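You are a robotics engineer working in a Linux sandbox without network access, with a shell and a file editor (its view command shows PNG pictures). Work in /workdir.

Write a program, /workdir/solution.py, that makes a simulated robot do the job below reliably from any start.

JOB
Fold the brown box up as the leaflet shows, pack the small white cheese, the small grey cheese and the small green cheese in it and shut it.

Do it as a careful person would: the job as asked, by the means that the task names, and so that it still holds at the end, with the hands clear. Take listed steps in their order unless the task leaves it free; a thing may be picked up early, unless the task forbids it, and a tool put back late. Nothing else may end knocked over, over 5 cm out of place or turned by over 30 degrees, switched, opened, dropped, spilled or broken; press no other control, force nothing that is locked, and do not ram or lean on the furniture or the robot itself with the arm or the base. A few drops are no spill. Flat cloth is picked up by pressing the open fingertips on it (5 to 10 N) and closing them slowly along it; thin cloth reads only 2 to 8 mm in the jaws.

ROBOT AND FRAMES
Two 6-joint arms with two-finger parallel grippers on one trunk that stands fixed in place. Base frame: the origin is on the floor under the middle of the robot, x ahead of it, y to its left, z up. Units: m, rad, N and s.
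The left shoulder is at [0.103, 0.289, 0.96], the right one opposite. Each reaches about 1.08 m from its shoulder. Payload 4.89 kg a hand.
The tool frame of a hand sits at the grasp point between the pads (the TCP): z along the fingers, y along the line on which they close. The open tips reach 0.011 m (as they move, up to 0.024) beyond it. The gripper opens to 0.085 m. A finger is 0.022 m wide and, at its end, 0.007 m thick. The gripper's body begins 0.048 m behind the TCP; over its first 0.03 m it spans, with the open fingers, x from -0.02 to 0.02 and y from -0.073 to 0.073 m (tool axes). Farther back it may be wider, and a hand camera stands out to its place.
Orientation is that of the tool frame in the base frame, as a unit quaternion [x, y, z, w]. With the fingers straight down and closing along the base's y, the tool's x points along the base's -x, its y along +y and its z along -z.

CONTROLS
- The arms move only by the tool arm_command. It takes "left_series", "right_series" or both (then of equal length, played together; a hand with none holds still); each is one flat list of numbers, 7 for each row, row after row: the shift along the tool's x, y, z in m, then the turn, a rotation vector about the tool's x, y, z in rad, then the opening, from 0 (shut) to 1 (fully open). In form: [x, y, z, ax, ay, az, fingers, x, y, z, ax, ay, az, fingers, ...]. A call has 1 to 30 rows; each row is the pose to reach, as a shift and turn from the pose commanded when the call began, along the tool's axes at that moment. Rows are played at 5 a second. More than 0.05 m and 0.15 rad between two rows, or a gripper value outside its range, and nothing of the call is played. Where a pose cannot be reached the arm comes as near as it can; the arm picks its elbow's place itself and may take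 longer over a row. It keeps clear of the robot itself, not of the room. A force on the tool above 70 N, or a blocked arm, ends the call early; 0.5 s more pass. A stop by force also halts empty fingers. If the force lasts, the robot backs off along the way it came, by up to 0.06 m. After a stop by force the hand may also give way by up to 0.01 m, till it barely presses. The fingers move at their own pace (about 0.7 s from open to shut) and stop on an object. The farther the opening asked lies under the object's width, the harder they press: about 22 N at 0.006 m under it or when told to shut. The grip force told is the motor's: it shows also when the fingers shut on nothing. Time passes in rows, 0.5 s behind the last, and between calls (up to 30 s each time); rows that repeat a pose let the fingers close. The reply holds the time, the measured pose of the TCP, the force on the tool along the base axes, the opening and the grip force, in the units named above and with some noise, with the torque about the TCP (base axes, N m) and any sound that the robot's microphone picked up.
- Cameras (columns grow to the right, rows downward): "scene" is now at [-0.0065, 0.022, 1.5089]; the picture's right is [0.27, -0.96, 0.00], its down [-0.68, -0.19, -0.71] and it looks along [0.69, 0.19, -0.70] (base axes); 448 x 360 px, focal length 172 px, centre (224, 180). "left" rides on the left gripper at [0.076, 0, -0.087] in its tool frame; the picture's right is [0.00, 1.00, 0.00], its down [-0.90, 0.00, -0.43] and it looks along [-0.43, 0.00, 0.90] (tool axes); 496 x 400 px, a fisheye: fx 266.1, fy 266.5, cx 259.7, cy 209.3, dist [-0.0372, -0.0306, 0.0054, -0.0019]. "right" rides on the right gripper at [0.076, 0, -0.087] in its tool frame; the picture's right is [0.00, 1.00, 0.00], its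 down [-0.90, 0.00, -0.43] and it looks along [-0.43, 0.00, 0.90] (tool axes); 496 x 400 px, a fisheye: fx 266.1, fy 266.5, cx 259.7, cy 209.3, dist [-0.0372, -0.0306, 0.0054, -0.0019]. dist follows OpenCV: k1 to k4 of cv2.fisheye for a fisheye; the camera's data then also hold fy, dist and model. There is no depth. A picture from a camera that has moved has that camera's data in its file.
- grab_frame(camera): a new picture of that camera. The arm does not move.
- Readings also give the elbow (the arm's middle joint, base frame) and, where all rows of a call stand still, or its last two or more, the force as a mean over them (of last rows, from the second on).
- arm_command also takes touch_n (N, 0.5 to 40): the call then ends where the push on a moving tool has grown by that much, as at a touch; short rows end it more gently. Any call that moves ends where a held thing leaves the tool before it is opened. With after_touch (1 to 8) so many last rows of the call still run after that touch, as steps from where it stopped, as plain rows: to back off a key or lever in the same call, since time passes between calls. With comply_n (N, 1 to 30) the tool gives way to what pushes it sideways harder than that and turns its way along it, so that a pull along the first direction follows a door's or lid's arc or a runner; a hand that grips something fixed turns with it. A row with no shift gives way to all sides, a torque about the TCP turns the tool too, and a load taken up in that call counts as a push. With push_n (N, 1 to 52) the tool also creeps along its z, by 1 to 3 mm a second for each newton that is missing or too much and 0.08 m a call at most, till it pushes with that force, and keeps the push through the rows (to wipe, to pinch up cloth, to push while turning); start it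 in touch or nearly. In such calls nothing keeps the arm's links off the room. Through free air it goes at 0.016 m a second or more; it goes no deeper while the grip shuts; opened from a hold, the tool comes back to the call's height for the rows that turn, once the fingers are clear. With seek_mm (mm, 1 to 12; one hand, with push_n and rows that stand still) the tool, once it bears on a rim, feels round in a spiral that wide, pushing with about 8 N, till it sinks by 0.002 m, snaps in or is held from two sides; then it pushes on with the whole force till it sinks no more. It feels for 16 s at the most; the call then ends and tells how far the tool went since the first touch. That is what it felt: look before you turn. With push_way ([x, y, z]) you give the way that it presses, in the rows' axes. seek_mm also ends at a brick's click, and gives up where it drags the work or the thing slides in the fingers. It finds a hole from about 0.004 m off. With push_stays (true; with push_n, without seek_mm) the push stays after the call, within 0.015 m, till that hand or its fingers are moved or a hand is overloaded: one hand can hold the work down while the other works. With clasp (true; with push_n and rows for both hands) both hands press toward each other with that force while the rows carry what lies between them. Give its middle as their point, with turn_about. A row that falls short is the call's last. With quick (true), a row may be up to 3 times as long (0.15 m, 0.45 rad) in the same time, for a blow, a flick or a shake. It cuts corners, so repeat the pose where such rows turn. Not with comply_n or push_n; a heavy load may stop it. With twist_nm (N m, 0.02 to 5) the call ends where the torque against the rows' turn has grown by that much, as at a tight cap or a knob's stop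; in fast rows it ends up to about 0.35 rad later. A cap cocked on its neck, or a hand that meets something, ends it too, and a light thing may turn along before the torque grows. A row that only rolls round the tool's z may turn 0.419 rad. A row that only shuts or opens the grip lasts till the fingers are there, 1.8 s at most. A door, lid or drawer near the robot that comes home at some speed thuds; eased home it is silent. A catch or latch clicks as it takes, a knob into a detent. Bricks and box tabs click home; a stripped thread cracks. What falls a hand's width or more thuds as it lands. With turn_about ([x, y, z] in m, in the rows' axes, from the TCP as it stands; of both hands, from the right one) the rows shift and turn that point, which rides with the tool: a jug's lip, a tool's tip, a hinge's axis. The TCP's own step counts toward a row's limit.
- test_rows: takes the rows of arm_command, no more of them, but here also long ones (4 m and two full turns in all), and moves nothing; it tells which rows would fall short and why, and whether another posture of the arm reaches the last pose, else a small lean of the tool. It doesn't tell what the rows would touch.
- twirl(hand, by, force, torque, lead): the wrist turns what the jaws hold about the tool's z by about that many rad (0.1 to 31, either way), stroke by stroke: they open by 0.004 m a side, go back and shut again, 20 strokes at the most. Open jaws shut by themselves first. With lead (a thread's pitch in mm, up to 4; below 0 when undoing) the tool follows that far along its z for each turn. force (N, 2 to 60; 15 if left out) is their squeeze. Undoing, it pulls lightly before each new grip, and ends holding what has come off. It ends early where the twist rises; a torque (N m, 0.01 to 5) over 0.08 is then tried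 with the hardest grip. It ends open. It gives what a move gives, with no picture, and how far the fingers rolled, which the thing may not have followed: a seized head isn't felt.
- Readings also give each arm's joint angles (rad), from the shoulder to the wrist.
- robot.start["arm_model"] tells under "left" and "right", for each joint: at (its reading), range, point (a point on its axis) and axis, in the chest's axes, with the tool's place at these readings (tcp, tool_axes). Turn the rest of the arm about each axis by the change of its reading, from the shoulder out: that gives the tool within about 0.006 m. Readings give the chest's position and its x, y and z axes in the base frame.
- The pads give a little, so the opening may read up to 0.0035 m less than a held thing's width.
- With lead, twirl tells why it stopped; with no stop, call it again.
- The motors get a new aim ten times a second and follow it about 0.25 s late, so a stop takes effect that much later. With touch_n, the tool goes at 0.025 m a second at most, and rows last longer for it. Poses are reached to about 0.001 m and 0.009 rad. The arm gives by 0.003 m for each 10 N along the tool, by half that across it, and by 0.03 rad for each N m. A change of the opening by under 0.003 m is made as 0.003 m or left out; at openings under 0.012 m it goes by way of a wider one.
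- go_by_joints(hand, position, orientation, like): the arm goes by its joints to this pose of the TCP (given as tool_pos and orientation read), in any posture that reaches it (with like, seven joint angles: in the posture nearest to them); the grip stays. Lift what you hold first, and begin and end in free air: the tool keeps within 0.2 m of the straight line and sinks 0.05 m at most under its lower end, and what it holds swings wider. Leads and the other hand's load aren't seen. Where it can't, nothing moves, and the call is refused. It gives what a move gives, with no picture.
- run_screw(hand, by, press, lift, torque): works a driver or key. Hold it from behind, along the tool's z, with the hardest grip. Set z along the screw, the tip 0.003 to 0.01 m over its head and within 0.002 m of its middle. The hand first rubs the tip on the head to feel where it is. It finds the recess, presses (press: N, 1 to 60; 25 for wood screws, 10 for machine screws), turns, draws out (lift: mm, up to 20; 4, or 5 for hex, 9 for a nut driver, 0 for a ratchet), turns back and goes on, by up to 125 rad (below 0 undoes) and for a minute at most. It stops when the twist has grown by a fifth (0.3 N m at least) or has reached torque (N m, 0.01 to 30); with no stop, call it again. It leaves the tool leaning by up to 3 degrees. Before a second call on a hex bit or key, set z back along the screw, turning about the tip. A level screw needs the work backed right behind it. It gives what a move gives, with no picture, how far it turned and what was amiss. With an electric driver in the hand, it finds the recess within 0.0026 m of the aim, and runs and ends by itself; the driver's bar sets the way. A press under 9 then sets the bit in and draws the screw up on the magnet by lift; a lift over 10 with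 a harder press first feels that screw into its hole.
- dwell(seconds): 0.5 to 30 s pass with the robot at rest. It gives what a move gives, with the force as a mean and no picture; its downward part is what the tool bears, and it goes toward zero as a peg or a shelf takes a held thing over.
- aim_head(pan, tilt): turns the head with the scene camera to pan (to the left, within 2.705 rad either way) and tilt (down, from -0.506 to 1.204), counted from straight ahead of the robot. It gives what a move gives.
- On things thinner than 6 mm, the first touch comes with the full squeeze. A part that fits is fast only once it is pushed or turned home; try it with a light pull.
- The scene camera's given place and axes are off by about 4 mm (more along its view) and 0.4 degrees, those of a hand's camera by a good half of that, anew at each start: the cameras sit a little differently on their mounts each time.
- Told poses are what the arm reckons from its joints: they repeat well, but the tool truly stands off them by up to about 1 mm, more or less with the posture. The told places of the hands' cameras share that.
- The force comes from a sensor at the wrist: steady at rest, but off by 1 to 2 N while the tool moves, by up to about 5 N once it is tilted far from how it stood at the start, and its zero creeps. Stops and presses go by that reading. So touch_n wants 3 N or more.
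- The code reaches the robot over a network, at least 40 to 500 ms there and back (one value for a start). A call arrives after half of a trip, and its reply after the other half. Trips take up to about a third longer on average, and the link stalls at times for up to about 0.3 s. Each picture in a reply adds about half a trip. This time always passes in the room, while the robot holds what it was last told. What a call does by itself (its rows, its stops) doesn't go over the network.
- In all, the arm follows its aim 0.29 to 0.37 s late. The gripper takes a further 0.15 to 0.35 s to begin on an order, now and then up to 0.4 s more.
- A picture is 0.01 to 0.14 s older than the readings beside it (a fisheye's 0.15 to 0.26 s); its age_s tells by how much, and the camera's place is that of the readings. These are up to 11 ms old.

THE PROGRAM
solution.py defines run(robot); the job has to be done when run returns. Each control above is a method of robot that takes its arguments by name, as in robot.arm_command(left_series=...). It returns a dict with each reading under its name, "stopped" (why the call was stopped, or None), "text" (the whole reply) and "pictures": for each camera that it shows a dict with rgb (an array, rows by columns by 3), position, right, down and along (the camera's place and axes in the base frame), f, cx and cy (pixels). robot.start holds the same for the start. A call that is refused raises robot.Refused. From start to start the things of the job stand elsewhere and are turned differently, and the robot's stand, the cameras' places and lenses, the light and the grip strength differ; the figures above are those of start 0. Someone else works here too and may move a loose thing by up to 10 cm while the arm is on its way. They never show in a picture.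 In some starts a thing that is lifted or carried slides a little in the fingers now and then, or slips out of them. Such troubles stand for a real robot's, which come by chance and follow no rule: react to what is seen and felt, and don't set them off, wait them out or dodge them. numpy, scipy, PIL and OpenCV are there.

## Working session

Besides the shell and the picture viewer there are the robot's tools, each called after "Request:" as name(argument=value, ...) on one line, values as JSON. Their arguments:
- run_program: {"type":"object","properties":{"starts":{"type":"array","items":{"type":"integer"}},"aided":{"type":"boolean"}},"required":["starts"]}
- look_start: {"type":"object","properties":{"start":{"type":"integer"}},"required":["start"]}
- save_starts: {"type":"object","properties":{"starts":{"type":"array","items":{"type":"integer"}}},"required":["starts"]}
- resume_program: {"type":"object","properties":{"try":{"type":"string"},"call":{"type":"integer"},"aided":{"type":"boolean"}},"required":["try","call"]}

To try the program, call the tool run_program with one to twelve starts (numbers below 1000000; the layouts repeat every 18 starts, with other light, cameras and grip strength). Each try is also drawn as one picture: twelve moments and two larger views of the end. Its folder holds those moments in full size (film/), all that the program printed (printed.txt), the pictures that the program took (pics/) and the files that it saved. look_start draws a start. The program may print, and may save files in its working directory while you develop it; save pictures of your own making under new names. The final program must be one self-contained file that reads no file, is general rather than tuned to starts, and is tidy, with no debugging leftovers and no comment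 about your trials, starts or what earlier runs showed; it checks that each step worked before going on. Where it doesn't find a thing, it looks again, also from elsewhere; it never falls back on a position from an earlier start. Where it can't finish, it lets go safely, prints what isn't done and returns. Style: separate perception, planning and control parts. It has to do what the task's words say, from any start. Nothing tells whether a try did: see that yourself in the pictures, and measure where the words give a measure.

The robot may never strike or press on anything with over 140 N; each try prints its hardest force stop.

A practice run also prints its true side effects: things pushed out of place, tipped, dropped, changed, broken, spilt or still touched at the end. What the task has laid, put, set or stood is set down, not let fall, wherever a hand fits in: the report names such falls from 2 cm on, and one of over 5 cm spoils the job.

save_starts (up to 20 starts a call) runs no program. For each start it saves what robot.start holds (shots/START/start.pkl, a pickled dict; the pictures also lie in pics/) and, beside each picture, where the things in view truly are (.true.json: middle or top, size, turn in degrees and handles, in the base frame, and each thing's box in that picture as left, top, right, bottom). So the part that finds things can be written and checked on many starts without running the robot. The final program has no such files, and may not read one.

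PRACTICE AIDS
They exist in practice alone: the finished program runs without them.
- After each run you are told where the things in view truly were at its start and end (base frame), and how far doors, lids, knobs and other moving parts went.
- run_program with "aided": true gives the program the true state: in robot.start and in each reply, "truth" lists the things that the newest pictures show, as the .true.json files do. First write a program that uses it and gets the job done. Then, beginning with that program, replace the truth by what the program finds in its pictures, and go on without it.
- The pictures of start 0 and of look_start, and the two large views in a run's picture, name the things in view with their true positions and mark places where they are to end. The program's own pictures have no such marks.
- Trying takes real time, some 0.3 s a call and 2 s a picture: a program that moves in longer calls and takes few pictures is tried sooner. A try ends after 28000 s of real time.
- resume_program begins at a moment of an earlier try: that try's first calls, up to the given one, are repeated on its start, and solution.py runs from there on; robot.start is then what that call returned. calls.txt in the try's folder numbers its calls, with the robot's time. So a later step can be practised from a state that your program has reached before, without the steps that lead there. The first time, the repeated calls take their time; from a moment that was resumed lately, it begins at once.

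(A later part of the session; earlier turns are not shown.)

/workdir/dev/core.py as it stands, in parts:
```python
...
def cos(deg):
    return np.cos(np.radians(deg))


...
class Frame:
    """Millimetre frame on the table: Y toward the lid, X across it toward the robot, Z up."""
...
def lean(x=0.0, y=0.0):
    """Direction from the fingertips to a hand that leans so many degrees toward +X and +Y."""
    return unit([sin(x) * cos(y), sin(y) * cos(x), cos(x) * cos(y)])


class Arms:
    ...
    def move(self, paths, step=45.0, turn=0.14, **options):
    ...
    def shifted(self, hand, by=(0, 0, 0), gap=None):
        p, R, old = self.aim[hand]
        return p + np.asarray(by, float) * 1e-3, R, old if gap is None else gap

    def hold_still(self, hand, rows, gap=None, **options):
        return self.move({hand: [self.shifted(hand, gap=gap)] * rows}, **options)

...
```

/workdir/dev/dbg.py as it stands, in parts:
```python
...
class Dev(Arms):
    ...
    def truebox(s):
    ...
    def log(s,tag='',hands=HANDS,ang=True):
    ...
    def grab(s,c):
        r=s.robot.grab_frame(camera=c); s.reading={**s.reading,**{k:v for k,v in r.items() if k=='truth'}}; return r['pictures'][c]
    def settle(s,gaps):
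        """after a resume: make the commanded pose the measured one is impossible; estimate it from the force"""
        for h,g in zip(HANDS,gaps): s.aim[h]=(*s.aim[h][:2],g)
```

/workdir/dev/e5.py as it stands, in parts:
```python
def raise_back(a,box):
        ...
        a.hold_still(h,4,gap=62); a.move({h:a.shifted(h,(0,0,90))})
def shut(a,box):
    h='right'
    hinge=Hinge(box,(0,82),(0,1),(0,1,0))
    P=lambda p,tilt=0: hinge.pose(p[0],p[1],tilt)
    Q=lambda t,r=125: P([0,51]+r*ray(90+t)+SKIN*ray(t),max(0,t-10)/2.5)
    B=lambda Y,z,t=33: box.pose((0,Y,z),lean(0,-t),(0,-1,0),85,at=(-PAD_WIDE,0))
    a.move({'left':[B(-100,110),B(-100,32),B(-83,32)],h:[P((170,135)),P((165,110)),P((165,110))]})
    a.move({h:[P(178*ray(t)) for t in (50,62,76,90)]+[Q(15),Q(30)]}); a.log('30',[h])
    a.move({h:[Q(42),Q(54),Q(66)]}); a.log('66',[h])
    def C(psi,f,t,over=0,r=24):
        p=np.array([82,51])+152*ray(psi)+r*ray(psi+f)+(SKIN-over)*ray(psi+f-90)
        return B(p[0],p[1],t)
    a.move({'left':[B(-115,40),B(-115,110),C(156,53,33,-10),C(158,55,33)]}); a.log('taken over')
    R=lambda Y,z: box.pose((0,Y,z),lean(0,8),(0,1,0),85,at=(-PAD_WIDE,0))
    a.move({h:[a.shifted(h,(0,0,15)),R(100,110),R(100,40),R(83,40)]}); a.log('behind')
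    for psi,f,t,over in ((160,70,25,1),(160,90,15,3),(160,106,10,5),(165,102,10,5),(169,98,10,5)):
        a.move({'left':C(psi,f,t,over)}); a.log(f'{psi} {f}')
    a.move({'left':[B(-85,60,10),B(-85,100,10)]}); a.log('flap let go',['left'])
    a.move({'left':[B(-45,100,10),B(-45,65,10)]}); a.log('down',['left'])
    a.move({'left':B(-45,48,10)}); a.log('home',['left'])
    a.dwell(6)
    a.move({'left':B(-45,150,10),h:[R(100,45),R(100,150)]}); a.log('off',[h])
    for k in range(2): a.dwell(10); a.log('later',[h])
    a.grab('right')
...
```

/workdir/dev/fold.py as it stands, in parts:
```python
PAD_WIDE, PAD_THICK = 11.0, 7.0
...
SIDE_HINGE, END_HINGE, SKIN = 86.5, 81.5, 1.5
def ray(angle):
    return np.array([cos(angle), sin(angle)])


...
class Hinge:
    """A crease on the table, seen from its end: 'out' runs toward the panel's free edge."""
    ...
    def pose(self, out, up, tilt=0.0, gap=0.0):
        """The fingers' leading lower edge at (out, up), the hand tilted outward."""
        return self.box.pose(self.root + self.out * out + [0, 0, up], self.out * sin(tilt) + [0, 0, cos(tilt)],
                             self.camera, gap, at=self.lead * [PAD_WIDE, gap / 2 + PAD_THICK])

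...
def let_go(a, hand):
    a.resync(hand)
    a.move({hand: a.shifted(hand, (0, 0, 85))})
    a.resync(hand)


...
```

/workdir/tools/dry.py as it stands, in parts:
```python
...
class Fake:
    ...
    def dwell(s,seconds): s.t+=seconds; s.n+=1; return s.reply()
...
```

```bash
cd /workdir && head -32 runs/032_start14/printed.txt | cut -c1-220; diff <(sed -n '/def raise_back/,/^def /p' runs/031_start14/solution.py) <(sed -n '/def raise_back/,/^def /p' runs/032_start14/solution.py); sed -n '/def run/,$p' runs/031_start14/solution.py | head -40; head -12 runs/031_start14/printed.txt
```

```text
269.9 edge True True floor 0.2 out 40.3 |R(-25.0 334.6 -0.0) e(0.0 0.0 0.0) F(-0.8 1.6 1.6) g0/23 | Rbe=93 Rw=86 Lw=85 B(0 -0 2) 0,0
271.4 nudged |R(-24.1 329.8 16.5) e(0.9 6.3 1.6) F(1.9 15.9 2.8) g0/23 | Rbe=93 flap=24 Rw=86 Lw=85 B(0 -1 2) 0,0
272.7 down |R(-24.9 340.0 2.0) e(0.2 0.4 0.8) F(0.5 0.5 1.0) g0/27 | Rbe=93 flap=6 Rw=86 Lw=85 B(0 -1 2) 0,0
275.6 to 102 |R(-25.2 288.9 31.1) e(-0.0 1.0 1.3) F(-0.8 4.0 2.4) g0/23 | Rbe=93 flap=99 Rw=86 Lw=85 B(0 -1 2) 0,0
277.6 released |R(-24.8 328.2 88.7) e(0.1 0.1 0.6) F(0.8 0.3 0.6) g0/26 | Rbe=93 flap=48 Rw=86 Lw=85 B(0 -1 2) 0,0
285.7 pinch |L(-0.1 -78.0 26.6) e(-0.2 -0.0 0.4) F(-0.2 -0.4 0.4) g10/21 | Rbe=93 flap=48 Lw=85 B(-1 0 1) 0,0
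290.5 50 |R(0.7 221.5 152.7) e(0.7 0.5 0.2) F(0.3 1.2 0.9) g0/23 | Rbe=93 lid=41 flap=54 Rw=86 Lw=85 B(-1 0 2) 0,0
292.2 90 |R(-0.1 93.1 177.5) e(-0.1 0.2 0.5) F(0.1 0.4 1.4) g0/27 | Rbe=93 lid=88 flap=54 Rw=86 Lw=85 B(-1 0 2) 0,0
293.5 lid 28 |R(0.3 34.1 164.8) e(0.3 -0.2 0.1) F(-0.2 -0.1 0.8) g0/27 | Rbe=93 Rw=86 Lw=85 B(-1 0 1) 0,0
300.5 back |R(0.1 263.3 230.3) e(0.1 0.4 0.3) F(0.5 0.2 0.4) g0/27 | Rbe=93 lid=35 flap=49 B(-1 0 2) 0,0
308.6 gap 57 |L(-211.3 -366.5 6.5) e(-1.0 0.9 -0.0) F(0.5 0.0 0.7) g58/0 B(-1 0 2) 0,0
310.3 gap 54 |L(-211.7 -366.9 6.9) e(-1.4 0.6 0.4) F(0.2 0.3 0.9) g54/0 B(-1 0 2) 0,0
312.0 gap 51 |L(-211.8 -366.9 6.4) e(-1.6 0.6 -0.2) F(0.4 -0.6 0.8) g52/2 B(-1 0 2) 0,0
317.4 set |L(-37.2 -10.3 8.6) e(0.0 0.0 0.0) F(0.6 0.5 1.5) g52/3 B(-1 0 1) 0,0
325.2 gap 57 |L(101.1 -330.4 3.2) e(-0.0 0.5 0.2) F(0.5 0.3 0.3) g57/0 B(-1 0 1) 0,0
326.9 gap 54 |L(101.1 -330.4 2.6) e(-0.0 0.5 -0.4) F(-0.0 0.9 -0.3) g54/0 B(-1 0 1) 0,0
328.5 gap 51 |L(101.0 -330.5 3.5) e(-0.1 0.4 0.1) F(0.1 0.2 -0.2) g53/4 B(-1 0 1) 0,0
333.2 set |L(38.2 -9.4 6.4) e(0.0 0.0 0.0) F(-0.3 0.4 1.6) g53/4 B(-1 0 1) 0,0
341.2 gap 57 |L(-199.0 -262.6 6.2) e(-1.0 0.5 -0.3) F(1.0 0.3 1.2) g58/0 B(-1 0 1) 0,0
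342.9 gap 54 |L(-199.3 -262.6 5.5) e(-1.3 0.5 -1.0) F(1.2 0.3 1.6) g54/0 B(-1 0 1) 0,0
344.6 gap 51 |L(-199.5 -262.8 5.9) e(-1.6 0.3 -0.8) F(1.1 0.3 1.1) g52/2 B(-1 0 1) 0,0
350.8 set |L(-0.2 42.0 8.7) e(0.0 0.0 0.0) F(-0.9 1.3 2.6) g52/3 B(-1 0 1) 0,0
359.2 30 |R(-0.6 31.7 159.5) e(-0.6 -0.1 1.0) F(0.3 0.4 0.4) g0/27 | Rbe=93 lid=30 B(-0 0 1) 0,0
360.7 66 |R(-0.6 -21.6 100.2) e(-0.5 -0.1 1.2) F(0.6 0.5 0.4) g0/26 | Rbe=93 lid=30 B(-0 0 1) 0,0
362.6 taken over |L(-0.8 -88.8 90.2) e(-0.7 0.4 -0.0) F(-0.2 1.0 2.6) g85/0 |R(-0.6 -21.1 99.9) e(-0.5 0.3 0.9) F(0.7 0.7 0.6) g0/27 | Rbe=93 lid=30 B(-0 0 1) 0,0
364.9 behind |L(-0.8 -89.7 90.4) e(-0.7 -0.5 0.2) F(-0.5 1.5 2.8) g85/0 |R(0.1 94.0 39.5) e(0.1 0.1 0.9) F(0.4 0.5 0.9) g85/0 | Rbe=93 lid=30 Rw=86 Lw=85 B(-0 0 1) 0,0
366.2 160 70 |L(-0.6 -87.4 80.1) e(-0.6 -0.7 -0.3) F(-0.5 0.9 2.6) g85/0 |R(0.2 94.0 39.4) e(0.2 0.1 0.8) F(0.3 0.4 0.8) g85/0 | Rbe=93 lid=30 Rw=86 Lw=85 B(-0 0 1) 0,0
367.5 160 90 |L(0.0 -78.7 77.3) e(0.0 -0.4 0.1) F(-0.2 0.3 1.4) g85/0 |R(0.1 93.8 39.4) e(0.1 -0.1 0.8) F(0.4 0.5 0.9) g85/0 | Rbe=93 lid=30 Rw=86 Lw=85 B(-0 0 1) 0,0
368.7 160 106 |L(0.2 -70.2 77.2) e(0.2 -0.3 0.2) F(-0.3 0.4 0.8) g85/0 |R(0.0 93.7 39.4) e(0.0 -0.2 0.8) F(0.3 0.5 0.7) g85/0 | Rbe=93 lid=30 Rw=86 Lw=85 B(-0 0 1) 0,0
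369.8 165 102 |L(-0.4 -74.1 64.7) e(-0.5 -0.7 0.3) F(-0.7 0.3 0.9) g85/0 |R(-0.1 93.5 39.4) e(-0.1 -0.4 0.8) F(0.2 0.4 0.8) g85/0 | Rbe=93 lid=30 B(-0 0 1) 0,0
370.9 169 98 |L(-0.1 -76.3 54.4) e(-0.1 -0.5 0.3) F(-0.5 1.3 0.8) g85/0 |R(0.0 93.6 39.4) e(0.0 -0.3 0.8) F(0.3 0.6 0.7) g85/0 | Rbe=93 lid=30 B(-0 0 1) 0,0
372.2 flap let go |L(-0.3 -96.2 97.9) e(-0.3 -0.3 -0.3) F(-0.2 0.7 0.4) g85/0 | Rbe=93 lid=30 Rw=86 Lw=85 B(-0 0 1) 0,0
0a1,14
> def raise_back(a,box):
>     G=lambda z,gap: box.pose((0,-78,z),gap=gap)
>     a.move({'left':[G(95,30),G(27,30)]}); a.hold_still('left',5,gap=5); a.log('pinch',['left'])
>     h='right'
>     hinge=Hinge(box,(0,82),(0,1),(0,1,0))
>     P=lambda p: hinge.pose(p[0],max(p[1],1.5))
>     a.move({h:[P((240,80)),P((240,1.5))]})
>     a.move({h:[P(r*ray(t)) for t,r in ((0,213),(5,210),(12,206),(20,203),(30,201),(40,200),(50,199))]}); a.log('50',[h])
>     a.move({h:[P(199*ray(t)-[0,d]) for t,d in ((60,6),(70,14),(80,20),(90,22))]}); a.log('90',[h])
>     Q=lambda t,r=128: P([0,51]+r*ray(90+t)+SKIN*ray(t))
>     a.move({h:[Q(12),Q(28)]}); a.log('lid 28',[h]); a.dwell(3)
>     a.move({h:[Q(10),Q(0)]+[P(180*ray(t)) for t in (75,60,45)]+[P((170,135)),P((170,230))]}); a.log('back',[h])
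>     a.hold_still('left',4,gap=40); let_go(a,'left')
> def pack(a,box):
def run(robot):
    a=Dev(robot); a.box=box=a.truebox() if a.reading['text'] else Frame(0.745,-0.1,-np.pi/2)
    a.settle((5,0)); a.only='bw lid flap Rw Lw Rbe'.split()
    if not a.reading['text']:
        a.move({'left':box.pose((0,-78,27),gap=5),'right':box.pose((0,92,182),camera=(0,1,0))})
    h='right'
    hinge=Hinge(box,(0,82),(0,1),(0,1,0)); L=203
    P=lambda p,tilt=0: hinge.pose(p[0],p[1],tilt)
    Q=lambda t,r=130: P([0,51]+r*ray(90+t)+SKIN*ray(t),max(0,t-20)/6)
    a.move({h:[Q(10),Q(25)]}); a.dwell(3); a.log('lid 25',[h])
    a.move({h:[Q(10),Q(0)]+[P(183*ray(t)) for t in (75,60,45)]}); a.log('back',[h])
    a.hold_still('left',4,gap=40); let_go(a,'left')
    B=lambda Y,z: box.pose((0,Y,z),lean(0,-28),(0,-1,0),85,at=(-PAD_WIDE,0))
    a.move({'left':[B(-100,110),B(-100,32)]}); a.log('behind',['left'])
    a.move({'left':B(-83,32)}); a.log('stop',['left'])
    a.move({h:[P(183*ray(t)) for t in (60,75,90)]+[Q(15),Q(30)]}); a.log('30',[h])
    for t in (45,55,65,72,80,90,93):
        a.move({h:Q(t)}); a.log(f'lid {t}',[h])
    a.dwell(5); a.log('held')
    a.move({h:a.shifted(h,(0,0,60))},step=15); a.log('off',[h])
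    a.dwell(5); a.log('later',[h]); a.grab('right')
313.9 lid 25 |R(0.8 38.8 169.8) e(0.8 -0.6 0.5) F(0.2 0.9 1.4) g0/23 | Rbe=93 bw=87 lid=28 flap=98 Rw=86 Lw=85 B(-0 0 2) 0,0
316.4 back |R(0.9 221.7 129.1) e(0.9 -0.6 -0.3) F(0.4 0.1 1.4) g0/26 | Rbe=93 bw=40 lid=13 flap=98 Rw=86 Lw=85 B(-0 0 2) 0,0
324.0 behind |L(0.3 -110.0 26.7) e(0.3 -0.2 -0.2) F(-0.6 1.3 2.6) g85/0 | Rbe=93 bw=40 lid=13 flap=98 Rw=86 Lw=85 B(-0 -1 1) 0,0
325.1 stop |L(-0.3 -93.2 26.9) e(-0.3 -0.4 -0.0) F(-0.6 0.5 2.4) g85/0 | Rbe=93 bw=40 lid=13 flap=98 Rw=86 Lw=85 B(-0 -1 1) 0,0
327.7 30 |R(0.7 28.3 164.1) e(0.6 -1.0 0.1) F(0.2 1.1 1.3) g0/23 | Rbe=93 bw=91 lid=29 flap=98 Rw=86 Lw=85 B(-0 0 2) 0,0
328.8 lid 45 |R(0.2 1.5 144.0) e(0.2 -0.6 0.9) F(0.6 1.5 1.6) g0/23 | Rbe=93 bw=91 lid=44 flap=98 Rw=86 Lw=85 B(-0 0 2) 0,1
329.9 lid 55 |R(1.0 -13.8 126.1) e(1.0 -1.1 0.4) F(0.2 1.4 1.8) g0/22 | Rbe=93 bw=91 lid=54 flap=98 Rw=86 Lw=86 B(-0 0 3) 0,1
331.0 lid 65 |R(0.4 -25.0 106.2) e(0.4 -0.7 0.3) F(0.3 1.1 1.4) g0/23 | Rbe=93 bw=91 lid=64 flap=98 Rw=87 Lw=87 B(-0 -1 2) 0,0
332.1 lid 72 |R(0.4 -31.1 91.0) e(0.4 -0.9 0.0) F(0.4 1.0 2.1) g0/23 | Rbe=93 bw=91 lid=71 flap=98 Rw=87 Lw=87 B(-0 0 2) 0,0
333.3 lid 80 |R(0.5 -36.1 74.0) e(0.5 -1.1 0.8) F(-0.1 0.6 1.8) g0/22 | Rbe=93 bw=91 lid=79 flap=98 Rw=87 Lw=87 B(-0 0 1) 0,0
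334.4 lid 90 |R(0.6 -37.6 51.4) e(0.6 -0.4 1.1) F(0.4 1.2 3.9) g0/23 | Rbe=93 bw=91 lid=91 flap=98 Rw=88 Lw=88 B(-0 0 1) 0,0
335.4 lid 93 |R(0.5 -37.8 48.8) e(0.5 -0.7 5.5) F(3.2 1.3 11.3) g0/23 | Rbe=93 bw=91 lid=92 flap=99 Rw=88 Lw=88 B(-0 0 1) 0,0
```

View /workdir/runs/032_start14/film.png

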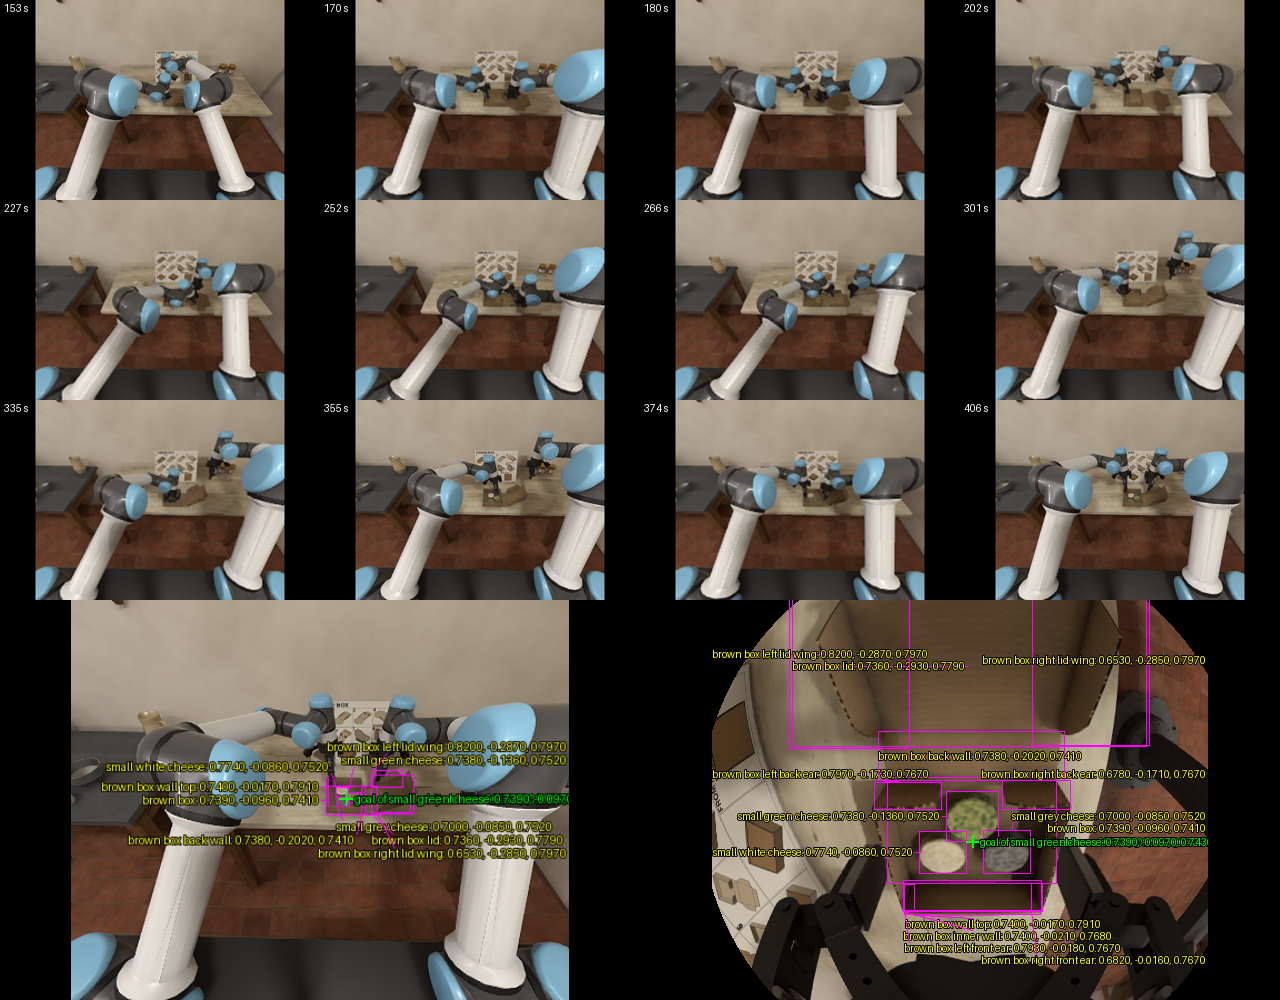

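```bash
cd /workdir && for r in 029 030; do sed -n '/def run/,$p' runs/${r}_start14/solution.py | head -40; cut -c1-200 runs/${r}_start14/printed.txt; done
```

```text
def run(robot):
    a=Dev(robot); a.box=box=a.truebox() if a.reading['text'] else Frame(0.745,-0.1,-np.pi/2)
    a.settle((0,0))
    if not a.reading['text']:
        a.move({'left':box.pose((-38,195,3),lean(8,-34),(0,-1,0)),'right':box.pose((-25,320,90),camera=(0,1,0))})
    let_go(a,'left'); a.resync()
    G=lambda z,gap: box.pose((0,-78,z),gap=gap)
    a.move({'left':[G(95,30),G(27,30)]}); a.hold_still('left',5,gap=5); a.log('pinch',['left'])
    if a.reading['text']: a.box=box=a.truebox()
    h='right'
    hinge=Hinge(box,(0,82),(0,1),(0,1,0)); L=203
    edge,floor=meet_edge(a,hinge,h,L); crease=edge-L
    P=lambda p: hinge.pose(crease+p[0],floor+p[1])
    a.move({h:[P((L-3)*ray(t)) for t in (0,4,10,17,24,32)]}); a.log('nudged',[h])
    a.move({h:[P((L+8,60)),P((L+8,10))]}); a.log('down',[h])
    for angles in ((10,20,30,40,50),(60,70,80),(85,90)):
        a.move({h:[P((L-np.interp(t,[30,70],[3,0]))*ray(t)+[0,-20]) for t in angles]}); a.log(f'wall {angles[-1]}',[h])
    Q=lambda t,r=130: P([0,51]+r*ray(90+t)+SKIN*ray(t))
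    a.move({h:[Q(8),Q(16)]}); a.log('lid 16',[h])
    a.hold_still('left',4,gap=40); let_go(a,'left')
    a.move({'left':box.pose((0,-215,70),lean(0,-10),(0,1,0.0) if 0 else (1,0,0),0)})
    for t in (30,45,55,65,72,78,84,90,93):
        a.move({h:Q(t)}); a.log(f'lid {t}',[h])
    a.dwell(5); a.log('held',[h])
    a.move({h:a.shifted(h,(0,0,90))},step=15); a.log('off',[h])
    a.dwell(5); a.log('later',[h]); a.grab('right')
293.1 pinch |L(-0.1 -77.6 26.5) e(-0.2 0.3 0.3) F(0.4 -0.3 0.6) g10/22 | Rs=89 Ls=89 Rfe=90 Lfe=90 Rbe=93 Lbe=92 fw=90 wt=78 iw=102 flap=99 Lw=85 B(1 1 2) 0,0
299.7 edge True True floor -0.0 out 201.7 |R(0.9 294.7 0.9) e(0.0 0.0 0.0) F(-0.1 1.0 0.9) g0/23 | Rs=89 Ls=89 Rfe=90 Lfe=90 Lbe=92 fw=90 wt=78 iw=102 flap=99 Rw=86 Lw=85 B(-0 -1 2) 0,0
301.8 nudged |R(-0.1 262.4 106.2) e(-0.2 1.1 0.2) F(0.5 2.7 1.1) g0/23 | Rs=89 Ls=89 Rfe=90 Lfe=90 Lbe=92 fw=90 wt=78 iw=102 lid=15 flap=99 Rw=86 Lw=85 B(-0 -1 2) 0,0
303.5 down |R(-0.4 302.7 10.1) e(-0.5 0.1 0.1) F(0.4 0.3 0.7) g0/26 | Rs=89 Ls=89 Rfe=90 Lfe=90 Lbe=92 fw=90 wt=78 iw=102 flap=98 Rw=86 Lw=85 B(-0 -0 2) 0,0
305.3 wall 50 |R(-0.2 221.8 134.9) e(-0.3 0.6 0.5) F(0.7 0.2 1.1) g0/26 | Rs=89 Ls=89 Rfe=90 Lfe=90 Lbe=92 fw=90 wt=78 iw=103 flap=99 Rw=86 Lw=85 B(-0 -0 2) 0,0
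306.8 wall 80 |R(-0.1 128.1 180.7) e(-0.2 1.2 0.8) F(0.2 0.2 0.4) g0/27 | Rs=89 Ls=89 Rfe=90 Lfe=90 Rbe=93 Lbe=92 fw=90 wt=78 iw=103 bw=3 Lw=85 B(-0 -0 2) 0,0
308.1 wall 90 |R(-0.3 92.2 183.8) e(-0.5 0.6 0.8) F(0.1 0.4 0.4) g0/26 | Rs=89 Ls=89 Rfe=90 Lfe=90 Rbe=93 Lbe=92 fw=90 wt=78 iw=103 bw=3 Lw=85 B(-0 -0 2) 0,0
309.4 lid 16 |R(0.1 57.6 177.1) e(-0.1 0.4 0.7) F(0.3 0.2 0.7) g0/26 | Rs=89 Ls=89 Rfe=90 Lfe=90 Rbe=93 Lbe=92 fw=90 wt=78 iw=103 bw=3 Lw=85 B(-0 -0 2) 0,0
315.7 lid 30 |R(-0.2 28.2 165.0) e(-0.3 0.3 0.7) F(0.2 0.1 0.7) g0/27 | Rs=89 Ls=89 Rfe=90 Lfe=90 Rbe=93 Lbe=92 fw=90 wt=76 iw=103 bw=3 Lw=85 B(-0 -1 1) 0,0
316.8 lid 45 |R(-0.1 1.1 145.5) e(-0.2 0.4 1.5) F(0.4 0.3 0.6) g0/26 | Rs=89 Ls=89 Rfe=90 Lfe=90 Rbe=93 Lbe=92 fw=90 wt=76 iw=103 bw=3 Lw=85 B(-0 -1 1) 0,0
317.9 lid 55 |R(0.4 -13.3 128.4) e(0.3 0.7 1.6) F(0.2 0.3 0.8) g0/27 | Rs=89 Ls=89 Rfe=90 Lfe=90 Rbe=93 Lbe=92 fw=90 wt=76 iw=103 bw=3 Rw=86 B(-0 -1 1) 0,0
319.0 lid 65 |R(0.1 -25.0 108.6) e(-0.0 0.6 1.3) F(0.1 0.2 1.0) g0/27 | Rs=89 Ls=89 Rfe=90 Lfe=90 Rbe=93 Lbe=92 fw=90 wt=76 iw=103 bw=3 Rw=86 B(-0 -1 1) 0,0
320.1 lid 72 |R(0.2 -31.0 94.2) e(0.1 0.6 1.6) F(0.7 0.2 0.9) g0/26 | Rs=89 Ls=89 Rfe=90 Lfe=90 Rbe=93 Lbe=92 fw=90 wt=76 iw=103 bw=3 Rw=86 B(-0 -1 1) 0,0
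321.1 lid 78 |R(0.8 -35.2 81.0) e(0.7 0.1 1.5) F(0.5 0.2 1.2) g0/26 | Rs=89 Ls=89 Rfe=90 Lfe=90 Rbe=93 Lbe=92 fw=90 wt=76 iw=103 bw=3 Rw=86 B(-0 -1 1) 0,0
322.2 lid 84 |R(0.5 -37.1 67.3) e(0.4 0.4 1.2) F(0.2 0.0 1.3) g0/26 | Rs=89 Ls=89 Rfe=90 Lfe=90 Rbe=93 Lbe=92 fw=90 wt=76 iw=103 bw=3 Rw=86 B(-0 -1 1) 0,0
323.3 lid 90 |R(0.5 -38.4 54.6) e(0.3 0.0 2.1) F(-0.1 0.4 1.0) g0/27 | Rs=89 Ls=89 Rfe=90 Lfe=90 Rbe=93 Lbe=92 fw=90 wt=76 iw=103 bw=3 Rw=86 B(-0 -1 1) 0,0
324.4 lid 93 |R(0.4 -38.3 46.9) e(0.3 0.0 1.2) F(0.1 0.4 1.2) g0/27 | Rs=89 Ls=89 Rfe=90 Lfe=90 Rbe=93 Lbe=92 fw=90 wt=76 iw=103 bw=3 Rw=86 B(-0 -1 1) 0,0
330.1 held |R(0.4 -38.3 47.0) e(0.3 0.0 1.3) F(0.4 0.4 1.1) g0/27 | Rs=89 Ls=89 Rfe=90 Lfe=90 Rbe=93 Lbe=92 fw=90 wt=76 iw=103 bw=3 Rw=86 B(-0 -1 1) 0,0
332.2 off |R(0.2 -38.3 137.4) e(0.1 0.0 1.7) F(0.6 0.4 0.9) g0/27 | Rs=89 Ls=89 Rfe=90 Lfe=90 Rbe=93 Lbe=92 fw=90 wt=76 iw=103 bw=3 Rw=86 B(-0 -1 1) 0,0
337.9 later |R(0.3 -38.3 137.1) e(0.2 0.0 1.4) F(0.6 0.2 0.7) g0/27 | Rs=89 Ls=89 Rfe=90 Lfe=90 Rbe=93 Lbe=92 fw=90 wt=76 iw=103 bw=3 Rw=86 B(-0 -1 1) 0,0
def run(robot):
    a=Dev(robot); a.box=box=a.truebox() if a.reading['text'] else Frame(0.745,-0.1,-np.pi/2)
    a.settle((0,0))
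    if not a.reading['text']:
        a.move({'left':box.pose((-38,195,3),lean(8,-34),(0,-1,0)),'right':box.pose((-25,320,90),camera=(0,1,0))})
    a.settle((5,0)); a.grab('scene'); a.only='bw lid flap Rw Lw Rbe'.split()
    if a.reading['text']: a.box=box=a.truebox()
    h='right'
    hinge=Hinge(box,(0,82),(0,1),(0,1,0)); L=203
    edge,floor=meet_edge(a,hinge,h,L); crease=edge-L
    P=lambda p: hinge.pose(crease+p[0],floor+p[1])
    a.move({h:[P((L-3)*ray(t)) for t in (0,4,10,17,24,32,40,48)]}); a.log('nudged',[h])
    a.move({h:[P((L+3)*ray(t)) for t in (36,24,12)]+[P((L+8,10))]}); a.log('down',[h])
    for angles in ((10,20,30,40,50),(60,70,80),(85,90)):
        a.move({h:[P((L-np.interp(t,[30,70],[3,0]))*ray(t)+[0,-20]) for t in angles]}); a.log(f'wall {angles[-1]}',[h])
    Q=lambda t,r=130: P([0,51]+r*ray(90+t)+SKIN*ray(t))
    a.move({h:[Q(8),Q(16)]}); a.log('lid 16',[h])
    a.hold_still('left',4,gap=40); let_go(a,'left')
    a.move({'left':box.pose((0,-215,70),lean(0,-10),(0,1,0.0) if 0 else (1,0,0),0)})
    for t in (35,50,62,72,80,90,93):
        a.move({h:Q(t)}); a.log(f'lid {t}',[h])
    a.dwell(5); a.log('held',[h])
    a.move({h:a.shifted(h,(0,0,90))},step=15); a.log('off',[h])
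    a.dwell(5); a.log('later',[h]); a.grab('right')
300.1 edge True True floor -0.0 out 201.5 |R(1.1 294.5 1.2) e(0.0 0.0 0.0) F(-0.3 1.0 1.0) g0/23 | Rbe=93 flap=99 Rw=86 Lw=85 B(-0 -1 2) 0,0
302.6 nudged |R(0.1 225.1 147.8) e(0.2 -0.4 -0.8) F(0.3 1.7 0.4) g0/22 | Rbe=93 bw=25 lid=29 flap=99 Rw=86 Lw=85 B(-0 -1 2) 0,0
304.3 down |R(-0.1 303.1 10.2) e(0.0 0.4 0.2) F(0.4 0.8 0.7) g0/27 | Rbe=93 bw=4 lid=6 flap=98 Rw=86 Lw=85 B(-0 -0 2) 0,0
306.2 wall 50 |R(0.3 221.2 133.4) e(0.3 0.1 -1.0) F(0.2 1.5 0.9) g0/22 | Rbe=93 bw=27 lid=29 flap=98 Rw=86 Lw=85 B(-0 -1 2) 0,0
307.6 wall 80 |R(0.5 126.1 178.7) e(0.5 -0.9 -1.2) F(-0.5 1.2 0.8) g0/23 | Rbe=93 bw=55 lid=33 flap=98 Rw=86 Lw=85 B(-0 -1 2) 0,0
308.9 wall 90 |R(-0.7 91.7 182.2) e(-0.6 0.1 -0.8) F(0.3 1.4 1.1) g0/23 | Rbe=93 bw=67 lid=32 flap=98 Rw=86 Lw=85 B(-0 -0 2) 0,0
310.2 lid 16 |R(-0.1 56.6 175.0) e(-0.1 -0.7 -1.4) F(0.1 1.2 1.3) g0/22 | Rbe=93 bw=79 lid=31 flap=98 Rw=86 Lw=85 B(-0 -0 2) 0,0
316.5 lid 35 |R(0.4 17.9 156.8) e(0.4 -0.4 -1.6) F(0.7 0.2 1.0) g0/27 | Rbe=92 bw=31 lid=12 flap=100 Rw=86 Lw=85 B(1 -177 1) 0,0
317.6 lid 50 |R(0.1 -7.6 134.8) e(0.1 -0.6 -0.9) F(0.2 0.0 0.7) g0/27 | Rbe=92 bw=30 lid=12 flap=99 Rw=86 Lw=85 B(1 -177 1) 0,0
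318.7 lid 62 |R(-0.9 -22.7 112.0) e(-0.9 -0.3 -1.4) F(0.3 0.3 1.2) g0/27 | Rbe=92 bw=30 lid=12 flap=99 Rw=86 Lw=85 B(1 -177 1) 0,0
319.8 lid 72 |R(-0.3 -31.7 91.3) e(-0.2 -0.2 -1.3) F(0.4 0.4 1.0) g0/27 | Rbe=92 bw=30 lid=12 flap=99 Rw=86 Lw=85 B(1 -177 1) 0,0
320.9 lid 80 |R(-0.0 -36.3 74.1) e(0.0 -0.2 -1.0) F(0.2 0.2 1.0) g0/26 | Rbe=92 bw=30 lid=12 flap=99 Rw=86 Lw=85 B(1 -177 1) 0,0
321.9 lid 90 |R(-0.1 -38.8 51.1) e(-0.1 -0.4 -1.4) F(0.0 0.0 1.1) g0/27 | Rbe=92 bw=30 lid=12 flap=99 Rw=86 Lw=85 B(1 -177 1) 0,0
323.0 lid 93 |R(-0.2 -38.8 43.9) e(-0.1 -0.5 -1.8) F(-0.0 0.6 1.5) g0/23 | Rbe=92 bw=28 lid=12 flap=99 Rw=86 Lw=85 B(1 -177 3) 0,1
328.7 held |R(-0.2 -38.8 44.0) e(-0.1 -0.5 -1.7) F(-0.0 0.4 1.3) g0/23 | Rbe=92 bw=28 lid=12 flap=99 Rw=86 Lw=85 B(1 -177 3) 0,1
330.8 off |R(0.2 -38.7 134.3) e(0.3 -0.4 -1.4) F(0.2 0.4 0.2) g0/26 | Rbe=92 bw=28 lid=12 flap=99 Rw=86 Lw=85 B(1 -177 1) 0,0
336.5 later |R(0.2 -38.7 134.2) e(0.3 -0.4 -1.5) F(-0.0 0.4 0.6) g0/27 | Rbe=92 bw=28 lid=12 flap=99 Rw=86 Lw=85 B(1 -177 1) 0,0
```

```bash
cd /workdir && sed -n '125,160p' runs/032_start14/calls.txt | cut -c1-140
```

```text
125 254.0 s arm_command
126 258.7 s dwell
127 260.6 s arm_command
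128 262.1 s arm_command
129 265.9 s arm_command
130 267.4 s arm_command
131 268.5 s arm_command
132 269.9 s arm_command
133 271.4 s arm_command
134 272.7 s arm_command
135 275.6 s arm_command
136 277.6 s arm_command
137 278.9 s arm_command
138 283.2 s arm_command
139 285.7 s arm_command
140 288.3 s arm_command
141 290.5 s arm_command
142 292.2 s arm_command
143 293.5 s arm_command
144 297.2 s dwell
145 300.5 s arm_command
146 302.8 s arm_command
147 304.1 s arm_command
148 307.0 s arm_command
149 308.6 s arm_command
150 310.3 s arm_command
151 312.0 s arm_command
152 315.5 s arm_command
153 317.4 s arm_command
154 319.3 s arm_command
155 320.6 s arm_command
156 323.5 s arm_command
157 325.2 s arm_command
158 326.9 s arm_command
159 328.5 s arm_command
160 331.8 s arm_command
```

```bash
cd /workdir && python3 - <<'E'
s=open('dev/e5.py').read()
shut=s[s.index("def shut("):s.index("def run(")]
new='''def raise_back(a,box):
    h='right'
    hinge=Hinge(box,(0,82),(0,1),(0,1,0))
    P=lambda p,t: hinge.pose(p[0],max(p[1],1.5),t)
    a.move({h:[P((245,80),35),P((245,20),35),P((225,1.5),35),P((206,1.5),35)]}); a.log('under',[h])
    a.move({h:[P(205*ray(t),35) for t in (8,16,24,32)]}); a.log('32',[h])
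    a.move({h:[P(r*ray(t),35) for t,r in ((41,203),(50,201),(60,199))]}); a.log('60',[h])
    a.move({h:[P(r*ray(t),45) for t,r in ((48,205),(36,210),(24,215),(16,225))]}); a.log('down',[h])
    a.move({h:[P(172*ray(t),np.interp(t,[50,90],[45,15])) for t in (14,26,38,50,62)]}); a.log('62',[h])
    a.move({h:[P(172*ray(t),np.interp(t,[50,90],[45,15])) for t in (76,90)]}); a.log('90',[h])
    Q=lambda t,r=124: P([0,51]+r*ray(90+t)+SKIN*ray(t),15)
    a.move({h:[Q(12),Q(28)]}); a.log('lid 28',[h]); a.dwell(3)
    a.move({h:[Q(10),Q(0)]+[P(174*ray(t),np.interp(t,[50,90],[45,15])) for t in (75,60,45,35)]}); a.log('back',[h])
    a.hold_still('left',4,gap=40); let_go(a,'left')
'''
shut=shut.replace("h:[P((170,135)),P((165,110)),P((165,110))]})","}) ").replace("[B(-100,110),B(-100,32),B(-83,32)],})","[B(-100,110),B(-100,32),B(-83,32)]})")
shut=shut.replace("a.move({h:[P(178*ray(t)) for t in (50,62,76,90)]+[Q(15),Q(30)]})","a.move({h:[P(174*ray(t),np.interp(t,[50,90],[45,15])) for t in (50,62,76,90)]+[Q(15),Q(30)]})").replace("max(0,t-10)/2.5","15+max(0,t-30)/4")
run='''def run(robot):
    a=Dev(robot); a.box=box=a.truebox() if a.reading['text'] else Frame(0.745,-0.1,-np.pi/2)
    a.settle((5,0)); a.only='bw lid flap Rw Lw Rbe'.split()
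    if not a.reading['text']:
        a.move({'left':box.pose((0,-78,27),gap=5),'right':box.pose((-25,328,90),camera=(0,1,0))})
    else: a.grab('scene'); a.box=box=a.truebox()
    raise_back(a,box)
    if a.reading['text']: a.grab('scene'); a.box=box=a.truebox()
    shut(a,box)
'''
open('dev/e6.py','w').write(new+shut+run)
E
cat dev/e6.py | sed -n '14,24p'; ./mk dev/fold.py dev/e6.py && python3 tools/dry.py 14 1
```

```text
    a.hold_still('left',4,gap=40); let_go(a,'left')
def shut(a,box):
    h='right'
    hinge=Hinge(box,(0,82),(0,1),(0,1,0))
    P=lambda p,tilt=0: hinge.pose(p[0],p[1],tilt)
    Q=lambda t,r=125: P([0,51]+r*ray(90+t)+SKIN*ray(t),15+max(0,t-30)/4)
    B=lambda Y,z,t=33: box.pose((0,Y,z),lean(0,-t),(0,-1,0),85,at=(-PAD_WIDE,0))
    a.move({'left':[B(-100,110),B(-100,32),B(-83,32)]}) 
    a.move({h:[P(174*ray(t),np.interp(t,[50,90],[45,15])) for t in (50,62,76,90)]+[Q(15),Q(30)]}); a.log('30',[h])
    a.move({h:[Q(42),Q(54),Q(66)]}); a.log('66',[h])
    def C(psi,f,t,over=0,r=24):
calls 30 time 74 worst [ 0.1 52.6 27.5]
```

Request:
resume_program(try="032_start14", call=139, aided=true)

```text
start 14: the program ran to its end; ended at 364 s after 31 calls; force stops 0; side effects: none; picture: runs/033_start14/film.png
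truly, at the start (base frame, m): brown box middle [0.775, -0.041, 0.741], turned -177.0 degrees; small white cheese middle [0.955, 0.268, 0.749], turned -139.0 degrees; brown box inside top [0.775, -0.043, 0.743], turned -177.0 degrees; small grey cheese middle [0.643, 0.237, 0.749], turned -159.0 degrees; small green cheese middle [0.941, 0.164, 0.749], turned 173.0 degrees; brown box right lid wing middle [0.684, -0.256, 0.741], turned to 0.0 degrees (shut 90.0, open 0.0); brown box lid middle [0.784, -0.248, 0.741], turned to 0.0 degrees (shut 90.0, open 0.0); brown box right back ear middle [0.669, -0.152, 0.741], turned to 0.0 degrees (shut 90.0, open 0.0); brown box back wall middle [0.78, -0.147, 0.741], turned to -0.0 degrees (shut 90.0, open 0.0); brown box lid flap middle [0.789, -0.344, 0.741], turned to 0.0 degrees (shut 90.0, open 0.0); brown box left lid wing middle [0.885, -0.247, 0.741], turned to 0.0 degrees (shut 90.0, open 0.0); brown box right side middle [0.664, -0.046, 0.741], turned to 0.0 degrees (shut 90.0, open 0.0); brown box left back ear middle [0.891, -0.142, 0.741], turned to 0.0 degrees (shut 90.0, open 0.0); brown box left side middle [0.886, -0.036, 0.741], turned to 0.0 degrees (shut 90.0, open 0.0); brown box right front ear middle [0.659, 0.061, 0.741], turned to -0.0 degrees (shut 90.0, open 0.0); brown box front wall middle [0.77, 0.065, 0.741], turned to -0.0 degrees (shut 90.0, open 0.0)
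truly, at the end (base frame, m): brown box middle [0.737, -0.068, 0.741], turned 179.0 degrees; small white cheese middle [0.955, 0.268, 0.749], turned -139.0 degrees; brown box inside top [0.737, -0.07, 0.743], turned 179.0 degrees; small grey cheese middle [0.643, 0.237, 0.749], turned -159.0 degrees; small green cheese middle [0.941, 0.164, 0.749], turned 173.0 degrees; brown box lid middle [0.736, -0.179, 0.856], turned to 42.3 degrees (shut 90.0, open 0.0); brown box lid flap middle [0.736, -0.158, 0.942], turned to 58.8 degrees (shut 90.0, open 0.0); brown box right lid wing middle [0.653, -0.159, 0.858], turned to 86.3 degrees (shut 90.0, open 0.0); brown box left lid wing middle [0.819, -0.161, 0.858], turned to 85.5 degrees (shut 90.0, open 0.0); brown box wall top middle [0.738, 0.01, 0.791], turned to 75.6 degrees (shut 90.0, open 0.0); brown box back wall middle [0.736, -0.166, 0.76], turned to 49.9 degrees (shut 90.0, open 0.0); brown box left back ear middle [0.796, -0.146, 0.767], turned to 92.3 degrees (shut 90.0, open 0.0); brown box left side middle [0.824, -0.07, 0.766], turned to 88.7 degrees (shut 90.0, open 0.0); brown box right side middle [0.65, -0.067, 0.766], turned to 88.7 degrees (shut 90.0, open 0.0); box leaflet middle [1.086, -0.142, 0.873], turned -88.0 degrees
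truly, parts that move: brown box right lid wing turns from 90 (shut) to 0 (open) degrees: 0 at the start, 0 to 87.2 on the way, 86.3 at the end; brown box lid turns from 90 (shut) to 0 (open) degrees: 0 at the start, 0 to 77.7 on the way, 42.3 at the end; brown box right back ear turns from 90 (shut) to 0 (open) degrees: 0 at the start, 0 to 93.1 on the way, 92.1 at the end; brown box back wall turns from 90 (shut) to 0 (open) degrees: -0 at the start, -0.2 to 90.6 on the way, 49.9 at the end; brown box lid flap turns from 90 (shut) to 0 (open) degrees: 0 at the start, 0 to 110.3 on the way, 58.8 at the end; brown box left lid wing turns from 90 (shut) to 0 (open) degrees: 0 at the start, 0 to 87.2 on the way, 85.5 at the end; brown box right side turns from 90 (shut) to 0 (open) degrees: 0 at the start, 0 to 88.7 on the way, 88.7 at the end; brown box left back ear turns from 90 (shut) to 0 (open) degrees: 0 at the start, 0 to 92.6 on the way, 92.3 at the end
.9 lid 28 |R(2.1 35.7 158.1) e(2.2 0.0 -0.2) F(0.3 1.3 0.8) g0/23 | Rbe=93 bw=86 lid=33 flap=48 Rw=86 Lw=85 B(1 0 2) 0,0
307.3 back |R(1.5 232.7 92.0) e(1.4 0.4 -0.0) F(0.7 0.4 0.5) g0/27 | Rbe=93 bw=40 lid=14 flap=48 Rw=86 Lw=85 B(1 0 1) 0,0
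318.3 30 |R(2.3 31.4 157.6) e(2.3 -0.0 0.5) F(0.2 1.1 1.0) g0/23 | Rbe=93 bw=91 lid=28 flap=48 Rw=86 Lw=85 B(0 0 2) 0,0
319.8 66 |R(1.8 -21.0 99.4) e(1.9 0.5 0.6) F(0.6 1.2 2.0) g0/23 | Rbe=93 bw=91 lid=64 flap=48 Rw=87 Lw=87 B(0 -1 1) 0,0
321.7 taken over |L(-0.2 -89.5 90.4) e(-0.2 -0.3 0.2) F(-1.0 1.1 3.2) g85/0 |R(2.0 -20.7 98.9) e(2.1 0.8 0.1) F(0.7 0.9 0.8) g0/27 | Rbe=93 bw=91 lid=66 flap=58 Rw=87 Lw=87 B(0 3 1) -1,0
324.0 behind |L(-0.1 -90.0 90.5) e(-0.1 -0.8 0.3) F(-0.2 -0.1 4.2) g85/0 |R(1.5 94.5 38.9) e(1.5 0.6 0.4) F(0.1 2.4 1.5) g85/0 | Rbe=93 bw=91 lid=65 flap=62 Rw=87 Lw=87 B(0 1 1) 0,0
325.2 160 70 |L(-0.1 -87.6 80.6) e(-0.1 -1.0 0.2) F(-0.5 -0.6 3.4) g85/0 |R(1.6 94.6 38.9) e(1.6 0.7 0.3) F(-0.3 1.9 0.4) g85/0 | Rbe=93 bw=90 lid=68 flap=75 Rw=87 Lw=87 B(0 1 1) 0,0
326.6 160 90 |L(0.3 -78.5 78.3) e(0.3 -0.3 1.1) F(-0.3 -2.1 2.3) g85/0 |R(1.6 95.0 38.5) e(1.6 1.1 -0.1) F(-0.4 3.1 0.6) g85/0 | Rbe=93 bw=89 lid=69 flap=94 Rw=87 Lw=87 B(0 1 1) 0,0
327.7 160 106 |L(-0.0 -71.0 78.0) e(-0.0 -1.1 1.0) F(-0.7 -2.4 1.3) g85/0 |R(1.6 95.1 38.5) e(1.6 1.2 -0.1) F(0.3 3.8 1.0) g85/0 | Rbe=93 bw=89 lid=69 flap=110 Rw=87 Lw=87 B(0 1 1) 0,0
328.8 165 102 |L(0.2 -74.4 65.2) e(0.1 -1.0 0.8) F(-0.5 -2.1 2.4) g85/0 |R(1.7 94.9 38.4) e(1.7 1.0 -0.1) F(0.4 3.5 1.1) g85/0 | Rbe=93 bw=89 lid=74 flap=109 Rw=87 Lw=87 B(0 1 1) 0,0
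329.9 169 98 |L(0.3 -76.6 54.7) e(0.3 -0.8 0.6) F(-0.1 -1.3 1.8) g85/0 |R(1.7 94.7 38.5) e(1.7 0.8 -0.1) F(0.2 3.2 1.0) g85/0 | Rbe=93 bw=89 lid=78 flap=106 Rw=87 Lw=87 B(0 1 1) 0,0
331.1 flap let go |L(-0.3 -96.5 98.2) e(-0.4 -0.6 -0.0) F(0.3 0.6 0.3) g85/0 | Rbe=92 bw=60 lid=45 Rw=86 Lw=86 B(2 -26 1) 0,0
332.5 down |L(0.4 -56.2 63.4) e(0.3 -0.3 0.2) F(-0.8 1.0 1.1) g85/0 | Rbe=92 bw=59 lid=46 Rw=86 Lw=86 B(2 -27 1) 0,0
333.6 home |L(0.5 -56.0 46.7) e(0.4 -0.1 0.5) F(-0.0 0.9 0.9) g85/0 | Rbe=92 bw=59 lid=46 Rw=86 Lw=86 B(2 -28 1) 0,0
342.3 off |R(1.8 111.6 148.9) e(1.8 0.7 0.3) F(0.8 0.2 0.5) g85/0 | Rbe=92 bw=50 lid=42 flap=59 Rw=86 Lw=86 B(2 -28 1) 0,0
353.1 later |R(1.8 111.5 148.8) e(1.8 0.6 0.2) F(0.7 0.3 0.4) g85/0 | Rbe=92 bw=50 lid=42 flap=59 Rw=86 Lw=86 B(2 -28 1) 0,0
363.8 later |R(1.8 111.5 148.8) e(1.8 0.6 0.2) F(0.4 0.2 0.1) g85/0 | Rbe=92 bw=50 lid=42 flap=59 Rw=86 Lw=86 B(2 -28 1) 0,0
```

```bash
cd /workdir && head -8 runs/033_start14/printed.txt | cut -c1-200; sed -n '139,160p' runs/033_start14/calls.txt | cut -c1-140
cat > dev/e7.py <<'E'
def shut(a,box):
    h='right'
    def K(p,t,thick=0): return box.pose((0,p[0],p[1]),lean(0,t),(1,0,0),85,at=(0,42.5+thick))
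    def swing(t): return K([82,0]+174*ray(t),np.interp(t,[50,90],[45,35]),7)
    def Q(psi,r): return K([82,51]+r*ray(psi)+SKIN*ray(psi-90),35,7 if psi<145 else 0)
    def corner(psi,back=1):
        t=np.interp(psi,[150,180],[35,22]); Y=83.5+back-85*cos(t)
        return K([Y,51+(82-Y)*np.tan(np.radians(180-psi))+SKIN/cos(180-psi)],t)
    B=lambda Y,z,t=33: box.pose((0,Y,z),lean(0,-t),(0,-1,0),85,at=(-PAD_WIDE,0))
    a.move({h:[swing(35)]})
    a.move({'left':[B(-100,110),B(-100,32),B(-83,32)]}) 
    a.move({h:[swing(t) for t in (50,62,76,90)]+[Q(105,116),Q(120,102)]}); a.log('120',[h])
    a.move({h:[Q(132,92),Q(143,82),corner(153,9),corner(155)]}); a.log('155',[h])
    def C(psi,f,t,over=0,r=24):
        p=np.array([82,51])+152*ray(psi)+r*ray(psi+f)+(SKIN-over)*ray(psi+f-90)
        return B(p[0],p[1],t)
    a.move({'left':[B(-125,40),B(-125,105),C(155,50,33,-8)]}); a.log('at flap')
    for psi,f,t,over in ((157,58,33,0),(160,72,25,1),(160,90,15,2),(160,104,10,3),(165,100,10,3),(168.5,96,10,3)):
        a.move({'left':C(psi,f,t,over),h:corner(psi-1)}); a.log(f'{psi} {f}')
    for psi in (171,174):
        a.move({h:corner(psi)}); a.log(f'{psi}')
    a.move({'left':[B(-80,60,10),B(-100,70,10)]}); a.log('flap let go')
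    for psi in (177,180,182):
        a.move({h:corner(psi)}); a.log(f'{psi}',[h])
    a.dwell(6); a.log('held',[h])
    a.move({h:[corner(181,5),corner(176,6)]}); a.log('ease',[h])
    a.move({h:[corner(170,8),a.shifted(h,(0,0,120))]}); a.log('off',[h])
    for k in range(3): a.dwell(10); a.log('later',[h])
    a.grab('right')
def run(robot):
    a=Dev(robot); a.box=box=a.truebox() if a.reading['text'] else Frame(0.745,-0.1,-np.pi/2)
    a.settle((40,0)); a.only='bw lid flap Rw Lw Rbe'.split()
    if not a.reading['text']:
        a.move({'left':box.pose((0,-78,112),gap=40),'right':box.pose((0,232,92),lean(0,45),camera=(0,1,0))})
    shut(a,box)
E
./mk dev/fold.py dev/e7.py && python3 tools/dry.py 14 1
```

```text
288.5 under |R(-2.2 305.1 6.3) e(-2.0 7.9 11.3) F(3.2 14.8 25.3) g0/27 | Rbe=93 flap=50 Rw=86 Lw=85 B(1 0 2) 0,0
290.1 32 |R(0.4 265.1 102.5) e(0.5 0.3 0.1) F(0.7 2.2 0.4) g0/23 | Rbe=93 bw=19 lid=14 flap=51 Rw=86 Lw=85 B(1 0 2) 0,1
291.9 60 |R(0.9 191.3 166.1) e(1.0 0.8 0.0) F(1.1 1.9 1.2) g0/23 | Rbe=93 bw=31 lid=36 flap=51 Rw=86 Lw=85 B(1 0 2) 0,0
294.7 down |R(0.7 305.7 54.9) e(0.7 -0.3 0.6) F(1.1 0.7 0.9) g0/27 | Rbe=93 bw=8 lid=12 flap=49 Rw=86 Lw=85 B(1 0 1) 0,0
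297.0 62 |R(1.4 171.8 146.2) e(1.5 0.2 0.7) F(0.5 1.3 -0.3) g0/23 | Rbe=93 bw=37 lid=32 flap=48 Rw=86 Lw=85 B(1 0 3) 0,1
299.6 90 |R(2.2 92.7 170.0) e(2.3 0.2 0.9) F(-0.2 1.4 0.7) g0/23 | Rbe=93 bw=65 lid=34 flap=48 Rw=86 Lw=85 B(1 0 3) 0,1
300.9 lid 28 |R(2.1 35.7 158.1) e(2.2 0.0 -0.2) F(0.3 1.3 0.8) g0/23 | Rbe=93 bw=86 lid=33 flap=48 Rw=86 Lw=85 B(1 0 2) 0,0
307.3 back |R(1.5 232.7 92.0) e(1.4 0.4 -0.0) F(0.7 0.4 0.5) g0/27 | Rbe=93 bw=40 lid=14 flap=48 Rw=86 Lw=85 B(1 0 1) 0,0
139 285.7 s arm_command
140 285.9 s grab_frame
141 288.5 s arm_command
142 290.1 s arm_command
143 291.9 s arm_command
144 294.7 s arm_command
145 297.0 s arm_command
146 299.6 s arm_command
147 300.9 s arm_command
148 304.6 s dwell
149 307.3 s arm_command
150 309.5 s arm_command
151 310.8 s arm_command
152 311.1 s grab_frame
153 315.4 s arm_command
154 318.3 s arm_command
155 319.8 s arm_command
156 321.7 s arm_command
157 324.0 s arm_command
158 325.2 s arm_command
159 326.6 s arm_command
160 327.7 s arm_command
calls 25 time 68 worst [ 0.1 59.4 52.3]
```

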